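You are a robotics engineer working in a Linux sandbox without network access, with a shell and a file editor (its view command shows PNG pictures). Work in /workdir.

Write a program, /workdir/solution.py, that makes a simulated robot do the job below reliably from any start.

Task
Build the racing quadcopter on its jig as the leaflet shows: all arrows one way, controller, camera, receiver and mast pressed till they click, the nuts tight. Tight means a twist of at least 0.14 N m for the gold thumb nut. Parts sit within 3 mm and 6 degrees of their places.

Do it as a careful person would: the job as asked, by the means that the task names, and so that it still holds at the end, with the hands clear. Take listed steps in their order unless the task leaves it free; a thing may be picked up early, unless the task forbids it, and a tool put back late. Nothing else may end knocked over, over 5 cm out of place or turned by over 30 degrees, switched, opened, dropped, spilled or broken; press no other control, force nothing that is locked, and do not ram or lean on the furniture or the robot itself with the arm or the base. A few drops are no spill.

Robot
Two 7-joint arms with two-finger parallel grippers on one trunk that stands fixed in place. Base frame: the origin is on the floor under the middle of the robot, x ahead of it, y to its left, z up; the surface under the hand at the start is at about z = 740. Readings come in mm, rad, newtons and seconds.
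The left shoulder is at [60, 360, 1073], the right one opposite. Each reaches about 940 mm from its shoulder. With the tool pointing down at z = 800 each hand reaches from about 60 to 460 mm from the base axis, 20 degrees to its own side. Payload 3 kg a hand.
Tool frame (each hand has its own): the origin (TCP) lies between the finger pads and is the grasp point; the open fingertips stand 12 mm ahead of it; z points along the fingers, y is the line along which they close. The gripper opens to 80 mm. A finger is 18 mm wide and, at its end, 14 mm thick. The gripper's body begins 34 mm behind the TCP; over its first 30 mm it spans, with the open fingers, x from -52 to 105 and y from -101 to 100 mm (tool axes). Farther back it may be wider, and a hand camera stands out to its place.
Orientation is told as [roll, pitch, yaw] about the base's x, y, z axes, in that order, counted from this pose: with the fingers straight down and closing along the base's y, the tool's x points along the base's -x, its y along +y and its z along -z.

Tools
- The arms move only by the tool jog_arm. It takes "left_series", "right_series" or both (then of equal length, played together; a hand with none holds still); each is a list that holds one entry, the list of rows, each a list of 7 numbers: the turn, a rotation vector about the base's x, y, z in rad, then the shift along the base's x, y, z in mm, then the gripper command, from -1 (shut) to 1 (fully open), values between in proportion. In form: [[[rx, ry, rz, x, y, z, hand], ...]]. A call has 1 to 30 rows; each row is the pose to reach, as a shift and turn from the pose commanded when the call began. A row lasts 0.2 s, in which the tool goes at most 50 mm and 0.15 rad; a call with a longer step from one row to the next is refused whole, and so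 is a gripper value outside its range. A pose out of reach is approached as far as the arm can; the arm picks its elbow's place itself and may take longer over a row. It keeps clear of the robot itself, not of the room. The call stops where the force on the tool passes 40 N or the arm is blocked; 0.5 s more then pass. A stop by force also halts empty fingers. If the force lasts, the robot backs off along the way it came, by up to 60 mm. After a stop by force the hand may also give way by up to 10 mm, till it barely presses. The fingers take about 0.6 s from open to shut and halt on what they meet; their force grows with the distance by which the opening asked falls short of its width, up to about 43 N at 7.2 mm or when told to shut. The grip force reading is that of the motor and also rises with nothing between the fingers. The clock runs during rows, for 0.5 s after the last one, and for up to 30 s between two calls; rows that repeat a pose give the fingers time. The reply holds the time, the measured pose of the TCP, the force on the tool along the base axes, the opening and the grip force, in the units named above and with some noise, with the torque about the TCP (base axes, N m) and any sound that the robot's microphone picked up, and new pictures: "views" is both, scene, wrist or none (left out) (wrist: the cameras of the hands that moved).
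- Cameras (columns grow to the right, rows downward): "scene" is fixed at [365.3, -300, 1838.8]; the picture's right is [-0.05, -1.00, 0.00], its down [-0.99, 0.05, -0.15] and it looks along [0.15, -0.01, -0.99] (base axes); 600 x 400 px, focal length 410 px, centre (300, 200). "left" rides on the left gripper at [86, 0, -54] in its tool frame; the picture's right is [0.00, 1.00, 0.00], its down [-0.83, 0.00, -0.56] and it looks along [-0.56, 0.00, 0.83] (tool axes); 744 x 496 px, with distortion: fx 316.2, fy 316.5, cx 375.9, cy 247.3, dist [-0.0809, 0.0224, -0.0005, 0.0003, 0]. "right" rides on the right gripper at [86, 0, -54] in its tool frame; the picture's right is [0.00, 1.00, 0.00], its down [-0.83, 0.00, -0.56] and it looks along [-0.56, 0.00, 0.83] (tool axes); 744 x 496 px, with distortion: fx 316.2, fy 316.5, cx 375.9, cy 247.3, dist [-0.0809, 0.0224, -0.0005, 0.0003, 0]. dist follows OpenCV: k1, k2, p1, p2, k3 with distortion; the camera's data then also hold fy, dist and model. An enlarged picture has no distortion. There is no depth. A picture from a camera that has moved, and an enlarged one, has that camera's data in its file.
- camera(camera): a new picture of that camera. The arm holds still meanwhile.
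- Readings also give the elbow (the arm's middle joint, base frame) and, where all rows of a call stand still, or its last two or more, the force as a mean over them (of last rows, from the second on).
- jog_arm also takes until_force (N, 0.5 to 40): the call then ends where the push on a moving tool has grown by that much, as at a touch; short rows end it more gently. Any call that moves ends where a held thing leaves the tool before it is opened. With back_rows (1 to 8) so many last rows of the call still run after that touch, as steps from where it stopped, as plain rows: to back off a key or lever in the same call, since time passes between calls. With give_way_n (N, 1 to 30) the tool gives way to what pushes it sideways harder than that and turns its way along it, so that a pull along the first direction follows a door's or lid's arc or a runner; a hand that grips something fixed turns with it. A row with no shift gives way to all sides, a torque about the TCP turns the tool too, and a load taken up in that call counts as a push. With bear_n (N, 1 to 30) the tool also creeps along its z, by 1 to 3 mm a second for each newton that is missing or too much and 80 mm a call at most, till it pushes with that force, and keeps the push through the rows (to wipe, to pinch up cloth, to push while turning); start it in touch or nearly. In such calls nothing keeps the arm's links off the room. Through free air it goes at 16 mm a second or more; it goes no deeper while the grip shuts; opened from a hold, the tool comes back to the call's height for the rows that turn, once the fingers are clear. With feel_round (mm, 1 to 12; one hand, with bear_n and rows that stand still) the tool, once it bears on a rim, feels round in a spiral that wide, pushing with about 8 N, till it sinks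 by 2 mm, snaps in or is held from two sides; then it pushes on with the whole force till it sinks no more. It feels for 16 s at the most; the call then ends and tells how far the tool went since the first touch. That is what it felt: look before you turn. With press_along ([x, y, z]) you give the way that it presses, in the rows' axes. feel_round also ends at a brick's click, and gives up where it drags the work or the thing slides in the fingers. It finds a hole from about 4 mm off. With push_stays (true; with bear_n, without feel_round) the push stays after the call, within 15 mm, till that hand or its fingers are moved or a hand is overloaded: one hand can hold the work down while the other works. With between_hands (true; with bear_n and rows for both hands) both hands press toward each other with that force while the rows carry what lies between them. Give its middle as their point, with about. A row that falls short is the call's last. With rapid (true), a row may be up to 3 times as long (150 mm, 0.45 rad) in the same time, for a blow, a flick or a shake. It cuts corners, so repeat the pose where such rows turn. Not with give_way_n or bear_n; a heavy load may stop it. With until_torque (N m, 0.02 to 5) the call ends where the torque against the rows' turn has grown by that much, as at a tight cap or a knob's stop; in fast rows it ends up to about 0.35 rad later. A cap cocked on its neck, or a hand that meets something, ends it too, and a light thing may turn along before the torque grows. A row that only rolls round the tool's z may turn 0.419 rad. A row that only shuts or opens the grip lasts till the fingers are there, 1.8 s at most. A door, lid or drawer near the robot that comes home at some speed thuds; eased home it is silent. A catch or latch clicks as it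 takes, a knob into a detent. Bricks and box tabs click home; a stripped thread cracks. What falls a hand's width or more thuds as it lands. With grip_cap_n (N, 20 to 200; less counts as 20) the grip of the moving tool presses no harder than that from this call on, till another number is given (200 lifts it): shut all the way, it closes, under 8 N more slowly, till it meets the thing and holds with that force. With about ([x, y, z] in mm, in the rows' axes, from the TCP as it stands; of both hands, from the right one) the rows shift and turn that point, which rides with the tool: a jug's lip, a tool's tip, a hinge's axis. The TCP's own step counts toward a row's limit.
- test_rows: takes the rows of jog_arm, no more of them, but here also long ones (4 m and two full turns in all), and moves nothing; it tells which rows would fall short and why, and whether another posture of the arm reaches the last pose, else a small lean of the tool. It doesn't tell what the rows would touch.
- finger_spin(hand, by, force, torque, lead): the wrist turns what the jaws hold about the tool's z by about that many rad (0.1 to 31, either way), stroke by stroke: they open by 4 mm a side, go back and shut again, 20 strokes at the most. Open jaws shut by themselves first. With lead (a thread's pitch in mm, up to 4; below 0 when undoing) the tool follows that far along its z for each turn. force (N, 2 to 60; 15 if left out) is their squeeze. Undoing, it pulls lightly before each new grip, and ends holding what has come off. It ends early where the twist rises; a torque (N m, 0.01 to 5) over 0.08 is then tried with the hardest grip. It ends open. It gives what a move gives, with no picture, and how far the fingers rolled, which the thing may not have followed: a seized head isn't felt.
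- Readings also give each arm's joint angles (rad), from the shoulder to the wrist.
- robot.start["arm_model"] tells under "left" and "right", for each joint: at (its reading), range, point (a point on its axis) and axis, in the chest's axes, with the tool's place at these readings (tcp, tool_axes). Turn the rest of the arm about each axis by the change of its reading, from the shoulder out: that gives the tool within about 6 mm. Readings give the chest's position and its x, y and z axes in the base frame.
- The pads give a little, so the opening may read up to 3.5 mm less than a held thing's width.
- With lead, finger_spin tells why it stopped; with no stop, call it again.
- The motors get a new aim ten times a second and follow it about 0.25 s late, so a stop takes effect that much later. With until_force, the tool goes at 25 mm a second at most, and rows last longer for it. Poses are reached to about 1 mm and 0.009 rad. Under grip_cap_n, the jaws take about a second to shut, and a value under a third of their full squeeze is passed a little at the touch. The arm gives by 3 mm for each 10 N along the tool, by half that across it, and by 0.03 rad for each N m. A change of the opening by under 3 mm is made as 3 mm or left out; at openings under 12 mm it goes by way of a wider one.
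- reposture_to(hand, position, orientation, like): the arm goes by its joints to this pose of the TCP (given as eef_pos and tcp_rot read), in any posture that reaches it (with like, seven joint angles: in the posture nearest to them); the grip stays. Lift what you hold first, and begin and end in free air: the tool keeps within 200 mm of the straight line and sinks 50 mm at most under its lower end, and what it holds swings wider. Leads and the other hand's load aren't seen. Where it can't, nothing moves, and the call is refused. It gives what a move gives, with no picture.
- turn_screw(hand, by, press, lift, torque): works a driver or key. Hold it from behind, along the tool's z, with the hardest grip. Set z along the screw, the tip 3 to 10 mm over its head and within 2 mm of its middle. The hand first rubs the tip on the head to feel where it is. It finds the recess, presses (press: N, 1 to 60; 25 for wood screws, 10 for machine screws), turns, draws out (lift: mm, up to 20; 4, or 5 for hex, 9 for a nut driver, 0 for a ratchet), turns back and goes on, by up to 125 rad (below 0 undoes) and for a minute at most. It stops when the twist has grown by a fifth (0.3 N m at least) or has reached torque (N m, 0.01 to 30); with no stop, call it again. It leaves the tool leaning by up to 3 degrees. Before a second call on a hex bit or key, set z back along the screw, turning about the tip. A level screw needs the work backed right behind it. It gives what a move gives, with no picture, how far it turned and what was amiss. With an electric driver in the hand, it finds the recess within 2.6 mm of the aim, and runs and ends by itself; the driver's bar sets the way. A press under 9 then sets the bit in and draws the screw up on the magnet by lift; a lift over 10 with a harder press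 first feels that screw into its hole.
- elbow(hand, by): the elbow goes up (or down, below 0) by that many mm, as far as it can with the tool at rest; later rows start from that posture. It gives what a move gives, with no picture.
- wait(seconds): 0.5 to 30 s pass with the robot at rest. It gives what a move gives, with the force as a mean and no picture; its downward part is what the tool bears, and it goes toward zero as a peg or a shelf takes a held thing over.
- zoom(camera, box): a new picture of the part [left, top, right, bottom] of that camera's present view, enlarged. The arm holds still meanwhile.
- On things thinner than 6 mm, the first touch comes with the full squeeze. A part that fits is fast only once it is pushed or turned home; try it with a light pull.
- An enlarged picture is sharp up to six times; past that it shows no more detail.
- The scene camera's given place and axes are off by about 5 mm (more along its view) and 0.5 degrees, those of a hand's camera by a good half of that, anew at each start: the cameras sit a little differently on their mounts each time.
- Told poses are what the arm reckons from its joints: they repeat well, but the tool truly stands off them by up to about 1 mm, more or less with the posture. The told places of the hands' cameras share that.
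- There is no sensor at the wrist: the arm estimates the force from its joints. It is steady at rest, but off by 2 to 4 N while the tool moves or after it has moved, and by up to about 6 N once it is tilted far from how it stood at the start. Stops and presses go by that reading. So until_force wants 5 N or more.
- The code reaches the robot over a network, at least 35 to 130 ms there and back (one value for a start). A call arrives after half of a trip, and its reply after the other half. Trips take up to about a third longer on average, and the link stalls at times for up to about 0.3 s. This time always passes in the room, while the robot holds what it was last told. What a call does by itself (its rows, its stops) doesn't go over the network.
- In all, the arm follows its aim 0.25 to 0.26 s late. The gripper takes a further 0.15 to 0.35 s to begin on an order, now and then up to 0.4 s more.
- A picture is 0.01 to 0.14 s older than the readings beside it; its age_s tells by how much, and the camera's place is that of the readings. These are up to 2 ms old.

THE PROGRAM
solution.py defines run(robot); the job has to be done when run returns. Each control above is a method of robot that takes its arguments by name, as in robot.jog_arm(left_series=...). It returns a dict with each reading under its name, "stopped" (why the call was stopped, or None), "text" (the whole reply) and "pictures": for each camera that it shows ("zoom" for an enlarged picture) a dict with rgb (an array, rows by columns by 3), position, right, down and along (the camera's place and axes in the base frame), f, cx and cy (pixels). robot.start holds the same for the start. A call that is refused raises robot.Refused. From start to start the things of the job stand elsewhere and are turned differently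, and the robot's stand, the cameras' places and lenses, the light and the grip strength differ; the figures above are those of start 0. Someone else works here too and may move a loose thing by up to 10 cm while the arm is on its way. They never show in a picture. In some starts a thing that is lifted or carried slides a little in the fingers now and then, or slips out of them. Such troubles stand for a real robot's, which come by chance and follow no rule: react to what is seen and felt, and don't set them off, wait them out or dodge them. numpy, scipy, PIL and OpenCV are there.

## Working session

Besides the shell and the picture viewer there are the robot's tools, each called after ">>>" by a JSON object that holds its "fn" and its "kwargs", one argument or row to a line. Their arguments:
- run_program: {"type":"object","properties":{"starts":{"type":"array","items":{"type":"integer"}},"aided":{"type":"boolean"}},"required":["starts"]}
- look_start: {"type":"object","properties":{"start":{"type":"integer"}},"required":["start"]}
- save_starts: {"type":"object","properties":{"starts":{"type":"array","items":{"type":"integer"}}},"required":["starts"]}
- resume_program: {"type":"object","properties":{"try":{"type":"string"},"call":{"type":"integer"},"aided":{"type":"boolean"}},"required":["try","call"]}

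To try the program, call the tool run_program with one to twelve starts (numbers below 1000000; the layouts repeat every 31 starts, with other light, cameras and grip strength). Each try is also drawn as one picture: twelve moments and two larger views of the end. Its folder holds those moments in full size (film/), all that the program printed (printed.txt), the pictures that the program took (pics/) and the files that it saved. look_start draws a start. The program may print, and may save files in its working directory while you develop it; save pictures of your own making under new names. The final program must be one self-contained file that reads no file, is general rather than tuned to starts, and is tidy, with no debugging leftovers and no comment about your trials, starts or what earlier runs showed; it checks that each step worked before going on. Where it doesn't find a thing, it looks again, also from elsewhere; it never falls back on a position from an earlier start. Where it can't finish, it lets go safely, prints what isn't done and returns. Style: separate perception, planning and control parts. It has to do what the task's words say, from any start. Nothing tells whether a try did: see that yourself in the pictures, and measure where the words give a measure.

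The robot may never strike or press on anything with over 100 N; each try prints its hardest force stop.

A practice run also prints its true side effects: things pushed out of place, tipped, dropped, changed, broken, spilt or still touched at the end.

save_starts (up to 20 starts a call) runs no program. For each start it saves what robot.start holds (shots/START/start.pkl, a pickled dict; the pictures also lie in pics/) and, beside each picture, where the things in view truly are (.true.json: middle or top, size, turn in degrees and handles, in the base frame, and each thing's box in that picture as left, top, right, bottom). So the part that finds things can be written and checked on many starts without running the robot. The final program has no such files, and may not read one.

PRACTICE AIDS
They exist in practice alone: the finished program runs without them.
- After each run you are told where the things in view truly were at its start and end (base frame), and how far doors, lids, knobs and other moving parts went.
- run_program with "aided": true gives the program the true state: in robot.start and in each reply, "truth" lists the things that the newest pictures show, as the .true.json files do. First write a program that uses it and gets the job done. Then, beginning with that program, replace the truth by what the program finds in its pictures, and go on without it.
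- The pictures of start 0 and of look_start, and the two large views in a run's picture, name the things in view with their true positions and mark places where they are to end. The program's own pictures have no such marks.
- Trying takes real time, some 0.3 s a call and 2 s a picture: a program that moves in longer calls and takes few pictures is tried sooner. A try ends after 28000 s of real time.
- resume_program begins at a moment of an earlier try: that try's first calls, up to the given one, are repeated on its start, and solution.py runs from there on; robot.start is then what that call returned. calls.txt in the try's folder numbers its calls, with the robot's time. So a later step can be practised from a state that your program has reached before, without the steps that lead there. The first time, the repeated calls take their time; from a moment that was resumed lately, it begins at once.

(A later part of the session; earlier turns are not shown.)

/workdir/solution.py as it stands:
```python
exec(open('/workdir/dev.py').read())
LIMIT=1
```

```bash
cd /workdir; python3 tmp/drops.py 0 "plate" 2>&1 | cut -c1-170
```

```text
018_start38 nat bottom plate [ 650. -120.  814.] 0 v 24 [] |  bottom plate [ 598. -121.  777.] 0.78 12
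018_start59 nat bottom plate [745. 160. 835.] 296 v 34 [] |  bottom plate [748. 130. 780.] 0.8 0
020_start65 nat bottom plate [555. -17. 808.] 140 v 27 [] |  bottom plate [548. -49. 778.] 0.77 16
021_start106 nat deck plate [ 426. -164.  786.] 228 v 51 [] |  deck plate [ 425. -167.  750.] 0.77 0
021_start95 nat top plate [ 655. -201.  836.] 19 v 108 [] |  top plate [ 693. -233.  764.] 0.25 7
027_start111 INJ bottom plate [ 574. -115.  808.] 93 v 22 [([569.0, -123.0, 776.0], -142.0, 8)] |  bottom plate [ 569. -123.  776.] 0.8 7
027_start112 INJ bottom plate [ 573. -118.  808.] 93 v 22 [([568.0, -123.0, 772.0], -131.0, 0)] |  bottom plate [ 568. -123.  772.] 0.8 0
027_start113 INJ deck plate [ 591. -246.  936.] 94 v 77 [([582.0, -259.0, 786.0], -92.0, 23)] |  deck plate [ 582. -259.  785.] 0.84 22
027_start115 INJ deck plate [ 682. -217.  859.] 56 v 50 [([679.0, -166.0, 777.0], -64.0, 35)] |  deck plate [ 678. -167.  777.] 0.65 36
027_start118 nat bottom plate [489.  22. 815.] 215 v 25 [([473.0, 54.0, 770.0], 33.0, 96)] |  bottom plate [231. 206. 781.] 0.76 46
027_start119 INJ top plate [665. -70. 861.] 52 v 122 [([658.0, -70.0, 807.0], -99.0, 34)] |  top plate [658. -69. 806.] 0.79 32
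027_start121 nat bottom plate [385. -43. 765.] 276 v 32 [([386.0, -46.0, 766.0], -92.0, 0)] |  bottom plate [386. -46. 766.] 0.83 0
027_start121 nat bottom plate [386. -43. 786.] 275 v 36 [([386.0, -45.0, 766.0], -92.0, 0)] |  bottom plate [386. -46. 766.] 0.84 0
027_start121 INJ top plate [666. -53. 857.] 69 v 119 [([670.0, -13.0, 782.0], -95.0, 28)] |  top plate [670. -13. 781.] 0.72 27
027_start122 nat top plate [341. 240. 786.] 474 v 102 [([343.0, 240.0, 749.0], 6.0, 2)] |  top plate [343. 239. 748.] 0.86 2
029_start156 nat bottom plate [537. -56. 814.] 129 v 31 [([526.0, -87.0, 772.0], -157.0, 2)] |  bottom plate [526. -88. 771.] 0.75 2
029_start156 nat top plate [582.  83. 835.] 215 v 105 [([579.0, 84.0, 760.0], -160.0, 10)] |  top plate [579.  82. 758.] 0.83 10
029_start157 nat deck plate [ 507. -168.  897.] 152 v 59 [([521.0, -191.0, 756.0], -174.0, 3)] |  deck plate [ 521. -191.  756.] 0.77 4
029_start158 nat bottom plate [354.  54. 787.] 343 v 30 [([350.0, 52.0, 766.0], -69.0, 0)] |  bottom plate [351.  51. 767.] 0.85 0
030_start166 nat bottom plate [446. -14. 810.] 290 v 52 [([406.0, 26.0, 768.0], 161.0, 2)] |  bottom plate [406.  26. 768.] 0.78 2
030_start166 nat bottom plate [515. -48. 808.] 218 v 57 [([457.0, -27.0, 768.0], 94.0, 3)] |  bottom plate [456. -28. 768.] 0.8 3
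030_start166 nat bottom plate [538. -89. 811.] 172 v 65 [([527.0, -104.0, 783.0], -5.0, 13)] |  bottom plate [ 527. -104.  783.] 0.81 12
030_start167 nat top plate [ 518. -152.  806.] 148 v 13 [([529.0, -138.0, 758.0], -46.0, 18)] |  top plate [ 530. -138.  756.] 0.89 18
030_start170 nat bottom plate [400.   4. 765.] 278 v 18 [([393.0, 15.0, 766.0], -76.0, 0)] |  bottom plate [393.  16. 765.] 0.84 0
030_start170 nat deck plate [496.  61. 805.] 237 v 42 [([495.0, 65.0, 755.0], 99.0, 7)] |  deck plate [496.  66. 754.] 0.77 7
030_start170 nat deck plate [ 603. -148.  872.] 55 v 50 [([571.0, -143.0, 765.0], -149.0, 10)] |  deck plate [ 571. -143.  765.] 0.8 10
030_start174 nat bottom plate [469. 152. 882.] 369 v 19 [([467.0, 150.0, 767.0], 37.0, 95)] |  bottom plate [208. 131. 781.] 0.61 93
030_start174 nat deck plate [ 489. -120.  812.] 168 v 54 [([484.0, -108.0, 751.0], 97.0, 0)] |  deck plate [ 484. -108.  751.] 0.75 0
033_start189 nat bottom plate [600. -60. 822.] 79 v 34 [([599.0, -75.0, 778.0], -91.0, 13)] |  bottom plate [599. -76. 777.] 0.78 13
033_start189 nat deck plate [590. -27. 891.] 111 v 62 [([603.0, -34.0, 794.0], -19.0, 16)] |  deck plate [603. -35. 792.] 0.75 16
033_start190 nat top plate [573. 103. 837.] 236 v 16 [([556.0, 108.0, 761.0], 84.0, 0)] |  top plate [556. 108. 761.] 0.88 1
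033_start190 nat deck plate [487.  62. 837.] 244 v 58 [([457.0, 110.0, 755.0], -164.0, 2)] |  deck plate [458. 110. 754.] 0.8 2
033_start192 nat bottom plate [ 513. -121.  890.] 136 v 45 [([517.0, -172.0, 770.0], -114.0, 5)] |  bottom plate [ 517. -173.  770.] 0.76 5
037_start222 INJ deck plate [ 652. -108.  846.] 12 v 84 [([672.0, -126.0, 775.0], 1.0, 6)] |  deck plate [ 672. -125.  775.] 0.82 7
037_start224 INJ deck plate [601. -88. 838.] 58 v 85 [([616.0, -116.0, 790.0], -29.0, 26)] |  deck plate [ 617. -117.  790.] 0.82 26
037_start225 INJ deck plate [610. -42. 854.] 87 v 88 [([631.0, -42.0, 791.0], -56.0, 55)] |  deck plate [595.  -9. 751.] 0.36 0
037_start226 INJ deck plate [ 608. -142.  849.] 88 v 113 [([559.0, -183.0, 771.0], -154.0, 15)] |  deck plate [ 559. -183.  771.] 0.81 15
037_start227 INJ deck plate [ 664. -169.  853.] 51 v 93 [([642.0, -147.0, 795.0], 95.0, 49)] |  deck plate [ 643. -147.  793.] 0.79 48
037_start227 nat deck plate [ 630. -151.  851.] 37 v 97 [([643.0, -151.0, 795.0], 88.0, 50)] |  deck plate [ 650. -150.  784.] 0.68 40
037_start227 nat deck plate [ 651. -120.  847.] 1 v 105 [([647.0, -123.0, 792.0], -90.0, 68)] |  deck plate [519. -96. 755.] 0.45 166
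037_start228 INJ deck plate [ 630. -200.  855.] 28 v 97 [([555.0, -209.0, 757.0], 107.0, 0)] |  deck plate [ 555. -210.  757.] 0.81 1
037_start230 INJ deck plate [696. -87. 837.] 57 v 107 [([746.0, -65.0, 762.0], -139.0, 8)] |  deck plate [745. -66. 763.] 0.77 8
037_start232 INJ deck plate [ 642. -173.  837.] 54 v 99 [([598.0, -186.0, 782.0], 138.0, 0)] |  deck plate [ 597. -186.  781.] 0.81 0
037_start233 nat bottom plate [425.  58. 812.] 286 v 31 [([413.0, 68.0, 766.0], -128.0, 0)] |  bottom plate [413.  67. 765.] 0.84 0
037_start233 INJ deck plate [ 637. -174.  846.] 55 v 120 [([651.0, -130.0, 791.0], -179.0, 53)] |  deck plate [ 517. -176.  754.] 0.46 166
038_start234 INJ deck plate [ 628. -126.  844.] 22 v 116 [([658.0, -129.0, 795.0], -168.0, 30)] |  deck plate [ 657. -128.  795.] 0.78 30
038_start235 INJ deck plate [ 627. -214.  853.] 49 v 111 [([622.0, -165.0, 776.0], 5.0, 14)] |  deck plate [ 621. -165.  775.] 0.82 14
038_start236 INJ deck plate [ 641. -164.  837.] 11 v 76 [([617.0, -164.0, 774.0], -179.0, 13)] |  deck plate [ 618. -164.  774.] 0.84 13
038_start237 nat bottom plate [ 842.  -56. 1043.] 326 v 159 [([846.0, -15.0, 766.0], 95.0, 0)] |  bottom plate [846. -15. 766.] 0.84 0
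038_start237 nat bottom plate [830. -60. 820.] 316 v 165 [([827.0, -18.0, 766.0], 104.0, 0)] |  bottom plate [826. -18. 766.] 0.85 0
038_start238 INJ deck plate [ 723. -233.  838.] 74 v 106 [([745.0, -238.0, 769.0], 34.0, 13)] |  deck plate [ 745. -238.  768.] 0.83 13
038_start239 INJ deck plate [ 774. -229.  837.] 85 v 99 [([795.0, -230.0, 757.0], 50.0, 0)] |  deck plate [ 796. -230.  757.] 0.68 0
038_start239 nat deck plate [ 674. -250.  850.] 32 v 107 [([636.0, -248.0, 768.0], -37.0, 9)] |  deck plate [ 636. -248.  768.] 0.81 10
038_start239 nat deck plate [ 696. -269.  835.] 4 v 115 [([694.0, -270.0, 822.0], -88.0, 0)] |  deck plate [ 694. -270.  819.] 0.77 4
038_start240 INJ deck plate [ 648. -203.  854.] 17 v 81 [([594.0, -223.0, 770.0], -5.0, 12)] |  deck plate [ 593. -223.  769.] 0.81 12
038_start241 INJ deck plate [ 645. -154.  842.] 57 v 90 [([652.0, -168.0, 771.0], -16.0, 11)] |  deck plate [ 652. -169.  770.] 0.83 11
038_start242 nat deck plate [394.  82. 786.] 326 v 85 [([395.0, 80.0, 751.0], -58.0, 0)] |  deck plate [396.  80. 750.] 0.81 0
038_start242 nat deck plate [440. -20. 901.] 232 v 90 [([449.0, -28.0, 758.0], -70.0, 8)] |  deck plate [449. -27. 757.] 0.77 8
038_start243 INJ deck plate [ 718. -137.  837.] 70 v 88 [([716.0, -144.0, 774.0], -91.0, 14)] |  deck plate [ 716. -143.  774.] 0.79 14
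038_start244 nat deck plate [ 579. -152.  889.] 73 v 76 [([586.0, -152.0, 768.0], -34.0, 10)] |  deck plate [ 586. -152.  769.] 0.82 10
038_start244 nat deck plate [ 541. -130.  824.] 116 v 84 [([551.0, -123.0, 757.0], -55.0, 0)] |  deck plate [ 551. -123.  757.] 0.8 1
038_start245 INJ deck plate [ 652. -135.  838.] 15 v 101 [([634.0, -125.0, 775.0], 177.0, 6)] |  deck plate [ 634. -126.  776.] 0.79 7
039_start254 nat bottom plate [649. 110. 804.] 230 v 39 [([652.0, 114.0, 784.0], -105.0, 3)] |  bottom plate [653. 114. 783.] 0.72 4
039_start259 nat bottom plate [383.  -6. 765.] 342 v 40 [([380.0, 6.0, 766.0], 177.0, 0)] |  bottom plate [381.   6. 765.] 0.83 0
```

```bash
cd /workdir; sed -n 68,80p src/m_*; grep -n "FLIPS" -B1 -A3 src/e_* | head -40; grep -n "def patterns" -A14 src/e_*; grep -n "USUAL_RESTS" src/*; grep -n "def lowest" -A4 src/*
```

```text
        return True

    def let_go(self, hand, thing, opening, pose, doubt):
        hand.load = None
        hand.grip(opening)
        thing.put(pose, doubt)
        hand.creep(raised(hand.pose, 10), 4)
        self.rig.lift_clear(hand)

    def carry(self, hand, plan):
        """Takes the load above the first tool pose of a plan that the arm gets to, and returns the plan's entry.

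        An entry is (tool pose, least height above it, anything else, later tool poses).
10-QUARTER_TURNS = [turn(z=k * np.pi / 2) for k in (1, 2, 3)]
11:FLIPS = {kind: [shift(z=height) @ turn(x=np.pi)] for kind, height in (("camera", 24), ("receiver", 16), ("nut", 12))}
12-TWINS = {  # the turns, in a thing's own frame, after which its outline is much the same
13:    "jig": [turn(z=np.pi)], "camera": FLIPS["camera"],
14-    **dict.fromkeys(("bottom plate", "deck plate", "top plate"), [shift(5) @ turn(z=np.pi)]),
15-    **dict.fromkeys(("power board", "controller", "receiver"), QUARTER_TURNS)}
16-USUAL_RESTS = {"camera": 3, "standoff": 2}  # in how many of their rests these often lie; other parts stand upright
152:def patterns(kind):
153-    return [Pattern(kind, rest) for rest in rests(kind) + [tipped(kind, down) for down in PROPPED.get(kind, [])]]
154-
155-
156-def climb(pattern, pose, views, spreads, random, rounds=6, trials=130):
157-    """Improves a rough pose by rounds of random steps; spreads holds typical steps. None if the colours are wrong."""
158-    shape, best = pattern.shape, 0.0
159-    for number in range(rounds):
160-        steps = random.standard_normal((trials, len(spreads))) @ spreads
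161-        steps[0] = 0
162-        poses = stepped(shape, pose, steps)
163-        scores = pattern.scores(poses, views)
164-        if number == 2:
165-            if best < 0.45:
166-                return None
src/e_detect.py:16:USUAL_RESTS = {"camera": 3, "standoff": 2}  # in how many of their rests these often lie; other parts stand upright
src/e_detect.py:321:        unusual = USUAL_RESTS.get(kind, 1) <= patterns(kind).index(pattern) < len(rests(kind))
src/f_sense.py:73:            count, usual = world.missing(kind), patterns(kind)[:USUAL_RESTS.get(kind, 1)]
src/a_geometry.py:155:def lowest(shape, pose):
src/a_geometry.py-156-    return apply(pose, shape.corners)[:, 2].min()
src/a_geometry.py-157-
src/a_geometry.py-158-
src/a_geometry.py-159-class Solid:
```

```bash
cd /workdir; cat src/e_*
```

```text
# =====================================================================================
# Perception, part 2: finding things by their colours and edges
# =====================================================================================

HUES = {"red": (-20, 10, 0.45, 2), "orange": (11, 28, 0.36, 2), "wood": (27, 43, 0.26, 0.6),
        "yellow": (32, 62, 0.58, 2), "green": (105, 170, 0.3, 2), "blue": (200, 245, 0.4, 2),
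        "purple": (250, 325, 0.2, 2)}  # the range of hue and of saturation, where the table counts as neutral
COLOURS = list(HUES) + ["black", "white", "grey"]
BOXES = ("camera", "receiver")
QUARTER_TURNS = [turn(z=k * np.pi / 2) for k in (1, 2, 3)]
FLIPS = {kind: [shift(z=height) @ turn(x=np.pi)] for kind, height in (("camera", 24), ("receiver", 16), ("nut", 12))}
TWINS = {  # the turns, in a thing's own frame, after which its outline is much the same
    "jig": [turn(z=np.pi)], "camera": FLIPS["camera"],
    **dict.fromkeys(("bottom plate", "deck plate", "top plate"), [shift(5) @ turn(z=np.pi)]),
    **dict.fromkeys(("power board", "controller", "receiver"), QUARTER_TURNS)}
USUAL_RESTS = {"camera": 3, "standoff": 2}  # in how many of their rests these often lie; other parts stand upright
Guess = namedtuple("Guess", "score pose view pattern")
Found = namedtuple("Found", "kind pose score")


def ramp(values, low, high):
    return np.clip((values - low) / (high - low), 0, 1)


def table_colour(pictures):
    """The colour that the table has for one camera: the commonest of the pale, even ones."""
    pixels = np.vstack([cv2.resize(rgb, None, fx=0.125, fy=0.125, interpolation=cv2.INTER_AREA)[:42].reshape(-1, 3)
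                        for rgb in pictures]).astype(float) + 1
    tints = np.log(pixels[:, [0, 2]] / pixels[:, [1]])
    pale = (norm(tints) < 0.4) & (pixels[:, 1] > 0.5 * np.median(pixels[:, 1]))
    pixels, tints = pixels[pale], tints[pale]
    trials = tints[::max(1, len(tints) // 200)]
    support = (norm(tints[None] - trials[:, None]) < 0.03).sum(1) * np.exp(3 * (trials[:, 1] - trials[:, 0]))
    return np.median(pixels[norm(tints - trials[support.argmax()]) < 0.04], axis=0)


def colour_maps(view):
    """For each of the colours, how well each pixel agrees with it, from 0 to 255."""
    if "colours" not in view.cache:
        balanced = cv2.GaussianBlur(view.rgb.astype(np.float32), (0, 0), 0.6) / view.neutral.astype(np.float32)
        hue, saturation, value = cv2.split(cv2.cvtColor(balanced, cv2.COLOR_RGB2HSV))
        hue = np.where(hue > 335, hue - 360, hue)
        small, pale = (cv2.resize(layer, None, fx=0.125, fy=0.125, interpolation=cv2.INTER_AREA)
                       for layer in (value, saturation))
        light = np.ones_like(small)
        for blur in (9, 5):
            table = ((pale < 0.13) & (small > 0.6 * light) & (small < 1.3 * light)).astype(np.float32)
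            total, count = (cv2.GaussianBlur(a, (0, 0), blur) for a in (small * table, table))
            light = (total + 0.05 * light) / (count + 0.05)
        value = value / cv2.resize(light, value.shape[::-1])
        tinted = ramp(value * saturation, 0.08, 0.2)
        saturation = saturation + 0.5 * ramp(value, 1.5, 1.9) * ramp(hue, 40, 45) * ramp(saturation, 0.2, 0.3)  # gleams
        maps = [ramp(hue, low - 3, low + 2) * ramp(hue, high + 3, high - 2)
                * ramp(saturation, least - 0.08, least + 0.06) * ramp(saturation, most + 0.06, most - 0.06) * tinted
                for low, high, least, most in HUES.values()]
        neutral = ramp(saturation, 0.26, 0.16)
        black, white = ramp(value, 0.68, 0.5) * ramp(value * saturation, 0.42, 0.28), ramp(value, 1.12, 1.35) * neutral
        maps += [black, white, neutral * (1 - black) * (1 - white)]
        view.cache["colours"] = (255 * np.array(maps)).astype(np.uint8)
    return view.cache["colours"]


class Pattern:
    """Points of a thing that lies in one of its rests, with the colours that should and should not show there."""

    def __init__(self, kind, rest):
        self.kind, self.shape, self.rest = kind, SHAPES[kind], rest
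        pitch = max(0.5, self.shape.radius / 150)
        first, top, owner, foot = self.shape.relief(rest, pitch)
        names = np.array([COLOURS.index(colour) if colour else -2 for colour in self.shape.colours] + [-1])
        labels = names[owner].astype(np.int32)
        for colour, mark in self.shape.marks if rest[2, 2] > 0.9 else []:
            corners = np.round(apply(rest, mark)[:, 1::-1] / pitch - first[::-1]).astype(np.int32)
            cv2.fillPoly(labels, [corners], COLOURS.index(colour) if colour else -2)
        random = np.random.default_rng(0)
        areas = {label: (labels == label).sum() * pitch ** 2 for label in np.unique(labels) if label >= 0}
        self.main = max(areas, key=areas.get)
        self.area = areas[self.main]
        groups = []
        for label, area in areas.items():
            depth = distance_transform_edt(labels == label) * pitch
            least = min(max(1.5, pitch), 0.55 * depth.max())
            cells = random.permutation(np.argwhere(depth >= least))[:16]
            if label == self.main:
                inside = distance_transform_edt(owner >= 0) * pitch
                rim = np.argwhere((depth >= least) & (inside < least + 2.5))
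                cells = np.vstack([cells, random.permutation(rim)[:26]])
            high, low = top[tuple(cells.T)], foot[tuple(cells.T)]
            sunk = random.random(len(cells)) * (high - low) * (len(areas) == 1)
            groups.append((np.c_[(cells + first) * pitch, high - sunk], label, True, area ** 0.3))
        if COLOURS[self.main] != "grey" or len(areas) == 1:  # the table is grey too, so marks are the better sign
            padded = np.pad(owner < 0, 16, constant_values=True)
            gap, nearest = distance_transform_edt(padded, return_indices=True)
            cells = random.permutation(np.argwhere(np.abs(gap * pitch - max(4.5, 3 * pitch)) < pitch))[:36]
            beside = tuple(nearest[:, cells[:, 0], cells[:, 1]] - 16)
            groups.append((np.c_[(cells - 16 + first) * pitch, (top[beside] + foot[beside]) / 2], self.main, False,
                           self.area ** 0.3))
        self.points = apply(inverse(rest), np.vstack([group[0] for group in groups]))
        member = np.repeat(np.arange(len(groups)), [len(group[0]) for group in groups])
        self.colours, self.wanted, powers = (np.array([group[k] for group in groups]) for k in (1, 2, 3))
        self.colours, self.wanted, self.powers = self.colours[member], self.wanted[member], powers / powers.sum()
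        self.groups = (member[:, None] == np.arange(len(groups))).astype(np.float32)
        keys = [COLOURS.index(name) for name in ("orange", "black") if "plate" in kind]
        self.keys = {key: areas[key] for key in keys if key in areas} or {self.main: self.area}

    def scores(self, poses, views):
        """How well the colours agree with the pictures, for each of many poses."""
        points = placed(poses, self.points)
        total, count = np.zeros((2,) + points.shape[:2], np.float32)
        for view in views:
            rows, columns, shown = view.cells(points)
            total += colour_maps(view)[self.colours, rows, columns] * shown
            count += shown
        agree = np.where(self.wanted, total / 255, count - total / 255)
        doubt = 0.08 * self.groups.sum(0)
        shares = (agree @ self.groups + 0.3 * doubt) / (count @ self.groups + doubt)
        return np.exp(np.log(0.05 + 0.95 * shares) @ self.powers)

    def guesses(self, world, view, level, within):
        """For each patch of a key colour in the picture, the pose on that level that suits it best."""
        guesses, random = [], world.random
        for key, area in self.keys.items():
            patches = ((colour_maps(view)[key] > 110) & view.unhidden()).astype(np.uint8)
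            patches &= view.covered([world.jig.body]) if COLOURS[key] == "grey" else 1
            count, labels, stats, middles = cv2.connectedComponentsWithStats(patches)
            anchors = apply(self.rest, self.points[(self.colours == key) & self.wanted])
            for index in range(1, count):
                left, top, width, height, size = stats[index]
                place = view.on_level(middles[index], level)[0] if size > 5 else None
                size = size / view.scale(place) ** 2 / area if size > 5 and within(place) else 0
                if not 0.12 < size < 25:
                    continue
                pixels = np.argwhere(labels[top:top + height, left:left + width] == index)[:, ::-1] + [left, top]
                trials = int((120 + 14 * min(self.shape.radius, 130)) * np.clip(size, 0.7, 3))
                anchor = anchors[random.integers(len(anchors), size=trials)]
                spins = Rotation.from_rotvec(random.uniform(-np.pi, np.pi, (trials, 1)) * UP)
                poses = np.tile(np.eye(4), (trials, 1, 1))
                poses[:, :3, :3] = spins.as_matrix()
                poses[:, :3, 3] = view.on_level(pixels[random.integers(len(pixels), size=trials)],
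                                                level + anchor[:, 2]) - spins.apply(anchor)
                poses = poses @ self.rest
                scores = self.scores(poses, [view])
                for _ in range(1 + (size > 1.5) + (size > 3)):
                    best = scores.argmax()
                    guesses.append(Guess(scores[best], poses[best], view, self))
                    apart = norm((poses - poses[best])[:, :3] @ np.r_[self.shape.middle, 1])
                    scores = scores * (apart > self.shape.radius)
        return guesses


@functools.cache
def patterns(kind):
    return [Pattern(kind, rest) for rest in rests(kind) + [tipped(kind, down) for down in PROPPED.get(kind, [])]]


def climb(pattern, pose, views, spreads, random, rounds=6, trials=130):
    """Improves a rough pose by rounds of random steps; spreads holds typical steps. None if the colours are wrong."""
    shape, best = pattern.shape, 0.0
    for number in range(rounds):
        steps = random.standard_normal((trials, len(spreads))) @ spreads
        steps[0] = 0
        poses = stepped(shape, pose, steps)
        scores = pattern.scores(poses, views)
        if number == 2:
            if best < 0.45:
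                return None
            edge_scores = edge_scorer(shape, pose, views, 110)
        if number >= 2:
            scores = scores * (0.25 + edge_scores(poses, 2.5 if number < rounds - 2 else 1.3))
        order = np.argsort(-scores)[:trials // 8]
        pose, best = poses[order[0]], scores[order[0]]
        spreads = np.vstack([(steps[order] - steps[order].mean(0)) / np.sqrt(len(order)) * 0.9, 0.45 * spreads])
    return pose


def judge(pattern, pose, views):
    """From 0 to 1, how well colours and edges together bear out that the thing lies there."""
    edges = edge_scorer(pattern.shape, pose, views, 220)(pose[None], 0.5)[0]
    return float(pattern.scores(pose[None], views)[0] * np.sqrt(edges))


def best_views(shape, pose, views, most=4):
    """The views that show the thing largest."""
    middle = apply(pose, shape.middle)
    points = apply(pose, shape.points[::max(1, len(shape.points) // 30)])
    merits = np.array([view.sees(points).mean() ** 2 * view.scale(middle) / norm(view.eye - middle) for view in views])
    return [views[k] for k in np.argsort(-merits)[:most] if merits[k] > 0.1 * merits.max()]


def arrow_match(shape, pose, views):
    """From 0 to 1, how well the pictures show the thing's arrow near where this pose puts it; None if out of view."""
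    mark = shape.marks[0][1]
    middle, length = (mark.min(0) + mark.max(0)) / 2, np.ptp(mark[:, 0])
    points = middle + grid((0.7 * length, length / 12), (0.5 * length, length / 12), 0, 0, 0, 0)[:, :3]
    inside = np.array([cv2.pointPolygonTest(mark[:, :2].astype(np.float32), point[:2], False) > 0 for point in points])
    points = apply(pose, points + grid((4, 1), (1, 1), 0, 0, 0, 0)[:, None, :3])
    expected, matches = unit(inside - inside.mean()), []
    for view in views:
        rows, columns, shown = view.cells(points)
        tones = view.tones(0.8)[rows, columns]
        if shown.mean() > 0.9:
            tones = (tones - tones[shown].mean(0)) * shown[..., None]
            matches.append(norm(expected @ tones) / (norm(tones.reshape(len(tones), -1)) + 0.2))
    return np.mean(matches, axis=0).max() if matches else None


def right_way_round(pattern, pose, views, spreads, reaches):
    """Of this pose and those that the thing's outline can hardly tell from it, the right one."""
    shape = pattern.shape
    twins = [pose @ twin for twin in TWINS.get(pattern.kind, [])]
    if twins and shape.marks and shape.marks[0][0] and pose[2, 2] > 0.5:
        best = int(np.argmax([arrow_match(shape, pose, views) or 0.7]
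                             + [arrow_match(shape, twin, views) or 0.35 for twin in twins]))
        return refine(shape, twins[best - 1], views, spreads, (3,) + reaches, 200).pose if best else pose
    twins = [refine(shape, twin, views, spreads, reaches, 200).pose for twin in twins if abs(twin - pose)[2, 2] < 0.5]
    return max([pose] + twins, key=lambda candidate: judge(pattern, candidate, views)) if twins else pose


def pin_down(pattern, pose, source, views, random, tilts):
    """From a guess in one view to the best fit in all of them.

    There is one attempt for each of the tilts, which tells how far the thing may lean; with 0 it keeps its height too.
    """
    shape, best = pattern.shape, Found(pattern.kind, pose, 0.0)
    views, ray = best_views(shape, pose, views), source.eye - apply(pose, shape.middle)
    wide, reaches = 1.5 + shape.radius / 25, (2.5, 1.5, 1)
    for tilt in tilts:
        if not views or (best.score > 0.7 and shape.radius < 50):
            break
        spreads = np.diag([wide, wide, 0, tilt, tilt, 0.04 + 2.5 / shape.radius])
        spreads[2, :3] = bool(tilt) * 7 * ray / ray[2]
        rough = climb(pattern, moved(pose, 0.8 * spreads[2]), views, spreads, random, rounds=9 if tilt else 6)
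        if rough is None:
            continue
        bounds = [2, 2, 2, tilt, tilt, 0.1] if tilt else [2, 2, 0.3, 0.002, 0.002, 0.1]
        fit = right_way_round(pattern, refine(shape, rough, views, bounds, reaches, 200).pose, views, bounds, reaches)
        score = judge(pattern, fit, views)
        if score > best.score + 0.015 and lowest(shape, fit) > lowest(shape, pose) - 5 - 2 * tilt * shape.radius:
            best = Found(pattern.kind, fit, score)
    return best


def overlap(kind, pose, other_kind, other_pose):
    """Whether two things in these poses would take up much of the same room."""
    pair = sorted([(SHAPES[kind], pose), (SHAPES[other_kind], other_pose)], key=lambda entry: entry[0].radius)
    (small, small_pose), (large, large_pose) = pair
    if norm(apply(small_pose, small.middle) - apply(large_pose, large.middle)) > small.radius + large.radius:
        return False
    if kind == other_kind and norm((apply(pose, small.middle) - apply(other_pose, small.middle))[:2]) < 8:
        return True
    back = inverse(large_pose) @ small_pose
    apart = norm(apply(back, small.middle) - large.middle)
    if "plate" in kind and "plate" in other_kind and abs(back[2, 3]) > 6:  # one lies over the other
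        return False
    if other_kind in KIT and small.radius > 0.7 * large.radius and apart < min(small.radius * 0.6, 16):
        return True
    gaps = large.gaps(apply(back, small.points[::max(1, len(small.points) // 60)]))
    near = np.mean(gaps < (2 if kind in KIT and other_kind in KIT else -1.5))
    return near > (0.3 if small.radius > 0.6 * large.radius else 0.6)


def distinct(entries, known):
    """The best of the finds that clash neither with each other nor with a known thing, best first."""
    chosen = []
    for entry in sorted(entries, key=lambda entry: -entry.score):
        if not any(overlap(entry.kind, entry.pose, other.kind, other.pose) for other in chosen + known):
            chosen.append(entry)
    return chosen


def floating(world, kind, poses):
    """For each pose, whether the part would hang in the air."""
    return world.rise(placed(poses, part_points(kind)[::3]), WIDE, world.things) < -8


def lifted(world, guess, views):
    """A guess from one view, moved along the line of sight to the height at which all the views agree best."""
    shape, ray = guess.pattern.shape, guess.view.eye - apply(guess.pose, guess.pattern.shape.middle)
    heights = world.level - lowest(shape, guess.pose) + np.arange(0, 80, 3)
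    poses = stepped(shape, guess.pose, np.outer(heights, np.r_[ray / ray[2], 0, 0, 0]))
    scores = guess.pattern.scores(poses, views) * ~floating(world, guess.pattern.kind, poses)
    return guess._replace(score=scores.max(), pose=poses[scores.argmax()])


def first_guesses(world, lying, views, tumbled):
    """Rough poses in which the colours suggest one of these patterns, best first."""
    regions = [(world.level, world.in_work_area)]
    regions += [(world.level + 45, lambda place: norm((place - world.jig.middle)[:2]) < 150)] * tumbled
    guesses = [guess for pattern, view, (level, within) in itertools.product(lying, views, regions)
               for guess in pattern.guesses(world, view, level, within) if guess.score > 0.4]
    guesses = [lifted(world, guess, views) if tumbled else guess for guess in guesses]
    return sorted(guesses, key=lambda guess: -guess.score)


def find(world, lying, views, tumbled):
    """Finds of one kind's patterns that are none of the known things. A tumbled part may lie aslant and high up."""
    kind = lying[0].kind
    shape, count, found, tried = SHAPES[kind], world.missing(kind), [], []
    tilts = (0, 0.12 if shape.radius > 50 else 0.03) + (0.3,) * tumbled
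    for score, pose, view, pattern in first_guesses(world, lying, views, tumbled):
        middle = apply(pose, shape.middle)
        repeats = sum(other is pattern and norm(middle - place) < 8 + shape.radius / 3 for other, place in tried)
        sure = [entry for entry in found if entry.score > 0.6]
        if len(tried) > (2 if tumbled else 8) + 6 * count or (len(sure) >= count and score < 0.7):
            break
        if (repeats >= 1 + (not any(overlap(kind, pose, kind, entry.pose) for entry in sure))
                or not world.in_work_area(middle)
                or any(overlap(kind, pose, thing.kind, thing.pose) for thing in world.mistakable(kind))):
            continue
        tried.append((pattern, middle))
        entry = pin_down(pattern, pose, view, views, world.random, tilts)
        middle = apply(entry.pose, shape.middle)
        fixtures = [thing for thing in world.things if thing.kind not in KIT]
        sunk = world.heights(middle[None], 0, fixtures)[0] - lowest(shape, entry.pose)
        if 3 < sunk < 25 and shape.radius < 45 and not tumbled:
            ray = view.eye - middle
            entry = pin_down(pattern, shift(*ray * sunk / ray[2]) @ entry.pose, view, views, world.random, tilts)
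        elif not tumbled and floating(world, kind, entry.pose[None])[0]:
            entry = max(pin_down(pattern, pose, view, views, world.random, [0]),
                        entry._replace(score=entry.score - 0.1), key=lambda option: option.score)
        unusual = USUAL_RESTS.get(kind, 1) <= patterns(kind).index(pattern) < len(rests(kind))
        if lowest(shape, entry.pose) > world.level - 5 and not (tumbled and floating(world, kind, entry.pose[None])[0]):
            found.append(entry._replace(score=entry.score - 0.08 * unusual))
    return found


def find_wooden(kind, views, level, centre, known=()):
    """A wooden fixture within some 500 mm of the centre: its outline is laid over a plan of where wood shows."""
    shape, pattern, pitch = SHAPES[kind], patterns(kind)[0], 4.0
    places = np.stack(np.mgrid[-450:450:pitch, -600:600:pitch], -1) + centre[:2]
    total, count = np.zeros((2,) + places.shape[:2], np.float32)
    for view in views:
        rows, columns, shown = view.cells(np.dstack([places, np.full(places.shape[:2], level + 6)]))
        total += shown * colour_maps(view)[pattern.main, rows, columns] / 255
        count += shown
    plan = (2 * total - count) / np.maximum(count, 1)
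    for thing in known:
        plan[thing.heights(places, 0) > 0] = -0.5
    half = int(shape.radius / pitch) + 5
    first, _, owner, _ = shape.relief(shift(half * pitch, half * pitch), pitch)
    wood, body = np.zeros((2, 2 * half + 1, 2 * half + 1), np.float32)
    for layer, cells in ((wood, np.array(shape.colours + [None])[owner] == "wood"), (body, owner >= 0)):
        layer[tuple((np.argwhere(cells) + first).T)] = 1
    ring = cv2.dilate(body, np.ones((7, 7), np.uint8)) - wood
    stencil, peaks = 0.6 * wood / wood.sum() - 0.4 * ring / ring.sum(), []
    for yaw in np.arange(0, 180, 2.0):
        turned = cv2.warpAffine(stencil, cv2.getRotationMatrix2D((half, half), yaw, 1), stencil.shape)
        match = cv2.filter2D(plan, -1, turned, borderType=cv2.BORDER_CONSTANT)
        peaks.append((match.max(), *places[np.unravel_index(match.argmax(), match.shape)], yaw * DEG))
    _, x, y, yaw = max(peaks)
    pose, bounds = flat(x, y, level, yaw), [2, 2, 0.3, 0.002, 0.002, 0.02]
    views = best_views(shape, pose, views)
    if not views:
        return Found(kind, pose, 0.0)
    pose = best_step(shape, pose, views, grid((8, 2), (8, 2), 0, 0, 0, (0.05, 0.0125)), 1.5)[0]
    pose = right_way_round(pattern, refine(shape, pose, views, bounds, (3, 2, 1.5), 300).pose, views, bounds, (2, 1.5))
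    return Found(kind, pose, max(peaks)[0])


def slid_home(entry, views, way, extent):
    """A long thing that shows only in part, slid along that way of its own until its ends fit too."""
    pattern = patterns(entry.kind)[0]
    steps = np.outer(np.arange(-extent, extent, 1.5), np.r_[entry.pose[:3, :3] @ way, 0, 0, 0])
    poses = stepped(pattern.shape, entry.pose, steps)
    corners = pattern.shape.solids[0].corners
    side = corners[corners @ way == (corners @ way).max()]
    spots = np.random.default_rng(0).dirichlet(np.ones(len(side)), 40) @ side * [1, 1, 0.4]
    spots = np.vstack([spots, spots - 2 * np.outer(spots @ way, way)])
    outward, scores = np.sign(spots @ way)[:, None] * way * 3.5, np.zeros(len(poses))
    for view in views:
        (rows, columns, shown), (far_rows, far_columns, far_shown) = (
            view.cells(placed(poses, spots + sign * outward)) for sign in (-1, 1))
        colour = colour_maps(view)[pattern.main]
        scores += (shown * far_shown * (colour[rows, columns] / 255 - colour[far_rows, far_columns] / 255)).sum(1)
    scores = np.maximum(scores, 1) * pattern.scores(poses, views) ** 2
    pose = refine(pattern.shape, poses[scores.argmax()], views, [2, 2, 0.3, 0.002, 0.002, 0.02], (3, 2, 1.5), 300).pose
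    return Found(entry.kind, pose, judge(pattern, pose, views))


def find_leaflets(views, jig):
    """The leaflets, which stand behind the jig and face the robot."""
    pattern, random, found = patterns("leaflet")[0], np.random.default_rng(0), []
    behind = flat(*jig[:3, 3] + [220, 200, 0], wrap(2 * yaw_of(jig) + np.pi) / 2)
    poses = stepped(pattern.shape, behind, grid((100, 7), (800, 9), 0, 0, 0, (0.05, 0.05)))
    scores = np.concatenate([pattern.scores(part, views) for part in np.array_split(poses, 20)])
    for _ in range(2):
        best = pin_down(pattern, poses[scores.argmax()], views[0], views, random, [0])
        found.append(max(best, slid_home(best, views, np.array(ACROSS), 260), key=lambda entry: entry.score))
        scores = scores * (np.abs(poses[:, 1, 3] - found[-1].pose[1, 3]) > 420)
    return [entry for entry in found if entry.score > 0.4]


def find_table_edge(views, jig, heading):
    """The long straight edge of the table that lies that way from the jig: (outward direction, distance, score)."""
    best = (None, None, 0.0)
    for angle in heading + np.arange(-0.08, 0.081, 0.008):
        out, along = np.array([np.cos(angle), np.sin(angle), 0]), np.array([-np.sin(angle), np.cos(angle), 0])
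        offsets = np.arange(200, 720, 2.0)
        points = jig[:3, 3] + offsets[:, None, None] * out + np.arange(-500, 500, 20.0)[:, None] * along
        total, count = np.zeros((2, len(offsets)))
        for view in views:
            rows, columns, shown = view.cells(points)
            way = np.gradient(view.project(points[::16]), axis=1).repeat(16, 0)[:len(offsets)]
            direction = np.round(np.arctan2(-way[..., 0], way[..., 1]) * 8 / np.pi).astype(int) % 8
            total += (view.edge_maps(1)[direction, rows, columns] * shown).sum(1) / 255
            count += shown.sum(1)
        scores = total / (count + 12)
        if scores.max() > best[2]:
            nearest = np.argmax(scores > 0.7 * scores.max())  # the edge's underside shows as a second line beyond it
            best = out, offsets[nearest + scores[nearest:nearest + 3].argmax()] + out @ jig[:3, 3], scores.max()
    return best


def foreign_pixels(view, things):
    """Where the picture shows neither bare table nor one of the things."""
    edgy = cv2.dilate(view.edge_maps(1).max(0), np.ones((3, 3), np.uint8)) > 150
    odd = cv2.morphologyEx(((colour_maps(view)[COLOURS.index("grey")] < 128) | edgy).astype(np.uint8),
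                           cv2.MORPH_CLOSE, np.ones((7, 7), np.uint8))
    known = cv2.dilate(view.covered([(thing.shape, thing.pose) for thing in things]), np.ones((17, 17), np.uint8))
    return (odd > 0) & (known == 0)


def clutter_heights(views, things, places, level):
    """How high above the table something unknown may reach over each place; not a number where no view shows it."""
    foreign = [foreign_pixels(view, things) for view in views]
    heights, standing = np.zeros(len(places)), np.ones(len(places), bool)
    for low, high in itertools.pairwise((0, 10, 20, 35, 50, 70, 100)):
        seen, free = np.zeros((2, len(places)), bool)
        for view, pixels in zip(views, foreign):
            rows, columns, shown = view.cells(at_height(places, level + low))
            seen |= shown
            free |= shown & ~pixels[rows, columns]
        heights[~seen & (low == 0)] = np.nan
        standing &= seen & ~free
        heights[standing] = high
    return heights
```

```bash
cd /workdir && cp solution.py bak/dev_loader.py && cp bak/solution_040.py solution.py && wc -l solution.py src/*.py && ls runs | tail -20 && diff -r src bak/src_040 && echo same
```

```text
  2980 solution.py
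   280 src/a_geometry.py
   210 src/b_models.py
   162 src/c_world.py
   238 src/d_vision.py
   436 src/e_detect.py
   239 src/f_sense.py
    84 src/g_arm.py
   140 src/h_route.py
   264 src/i_grasp.py
   183 src/j_tactics.py
   136 src/k_hand.py
   254 src/l_rig.py
   369 src/m_job.py
  5975 total
039_start259
039_start261
039_start262
039_start265
039_start268
039_start270
039_start271
040_start272
040_start273
040_start274
040_start275
040_start276
040_start277
040_start278
040_start279
040_start280
040_start281
040_start282
040_start283
041_start273
same
```

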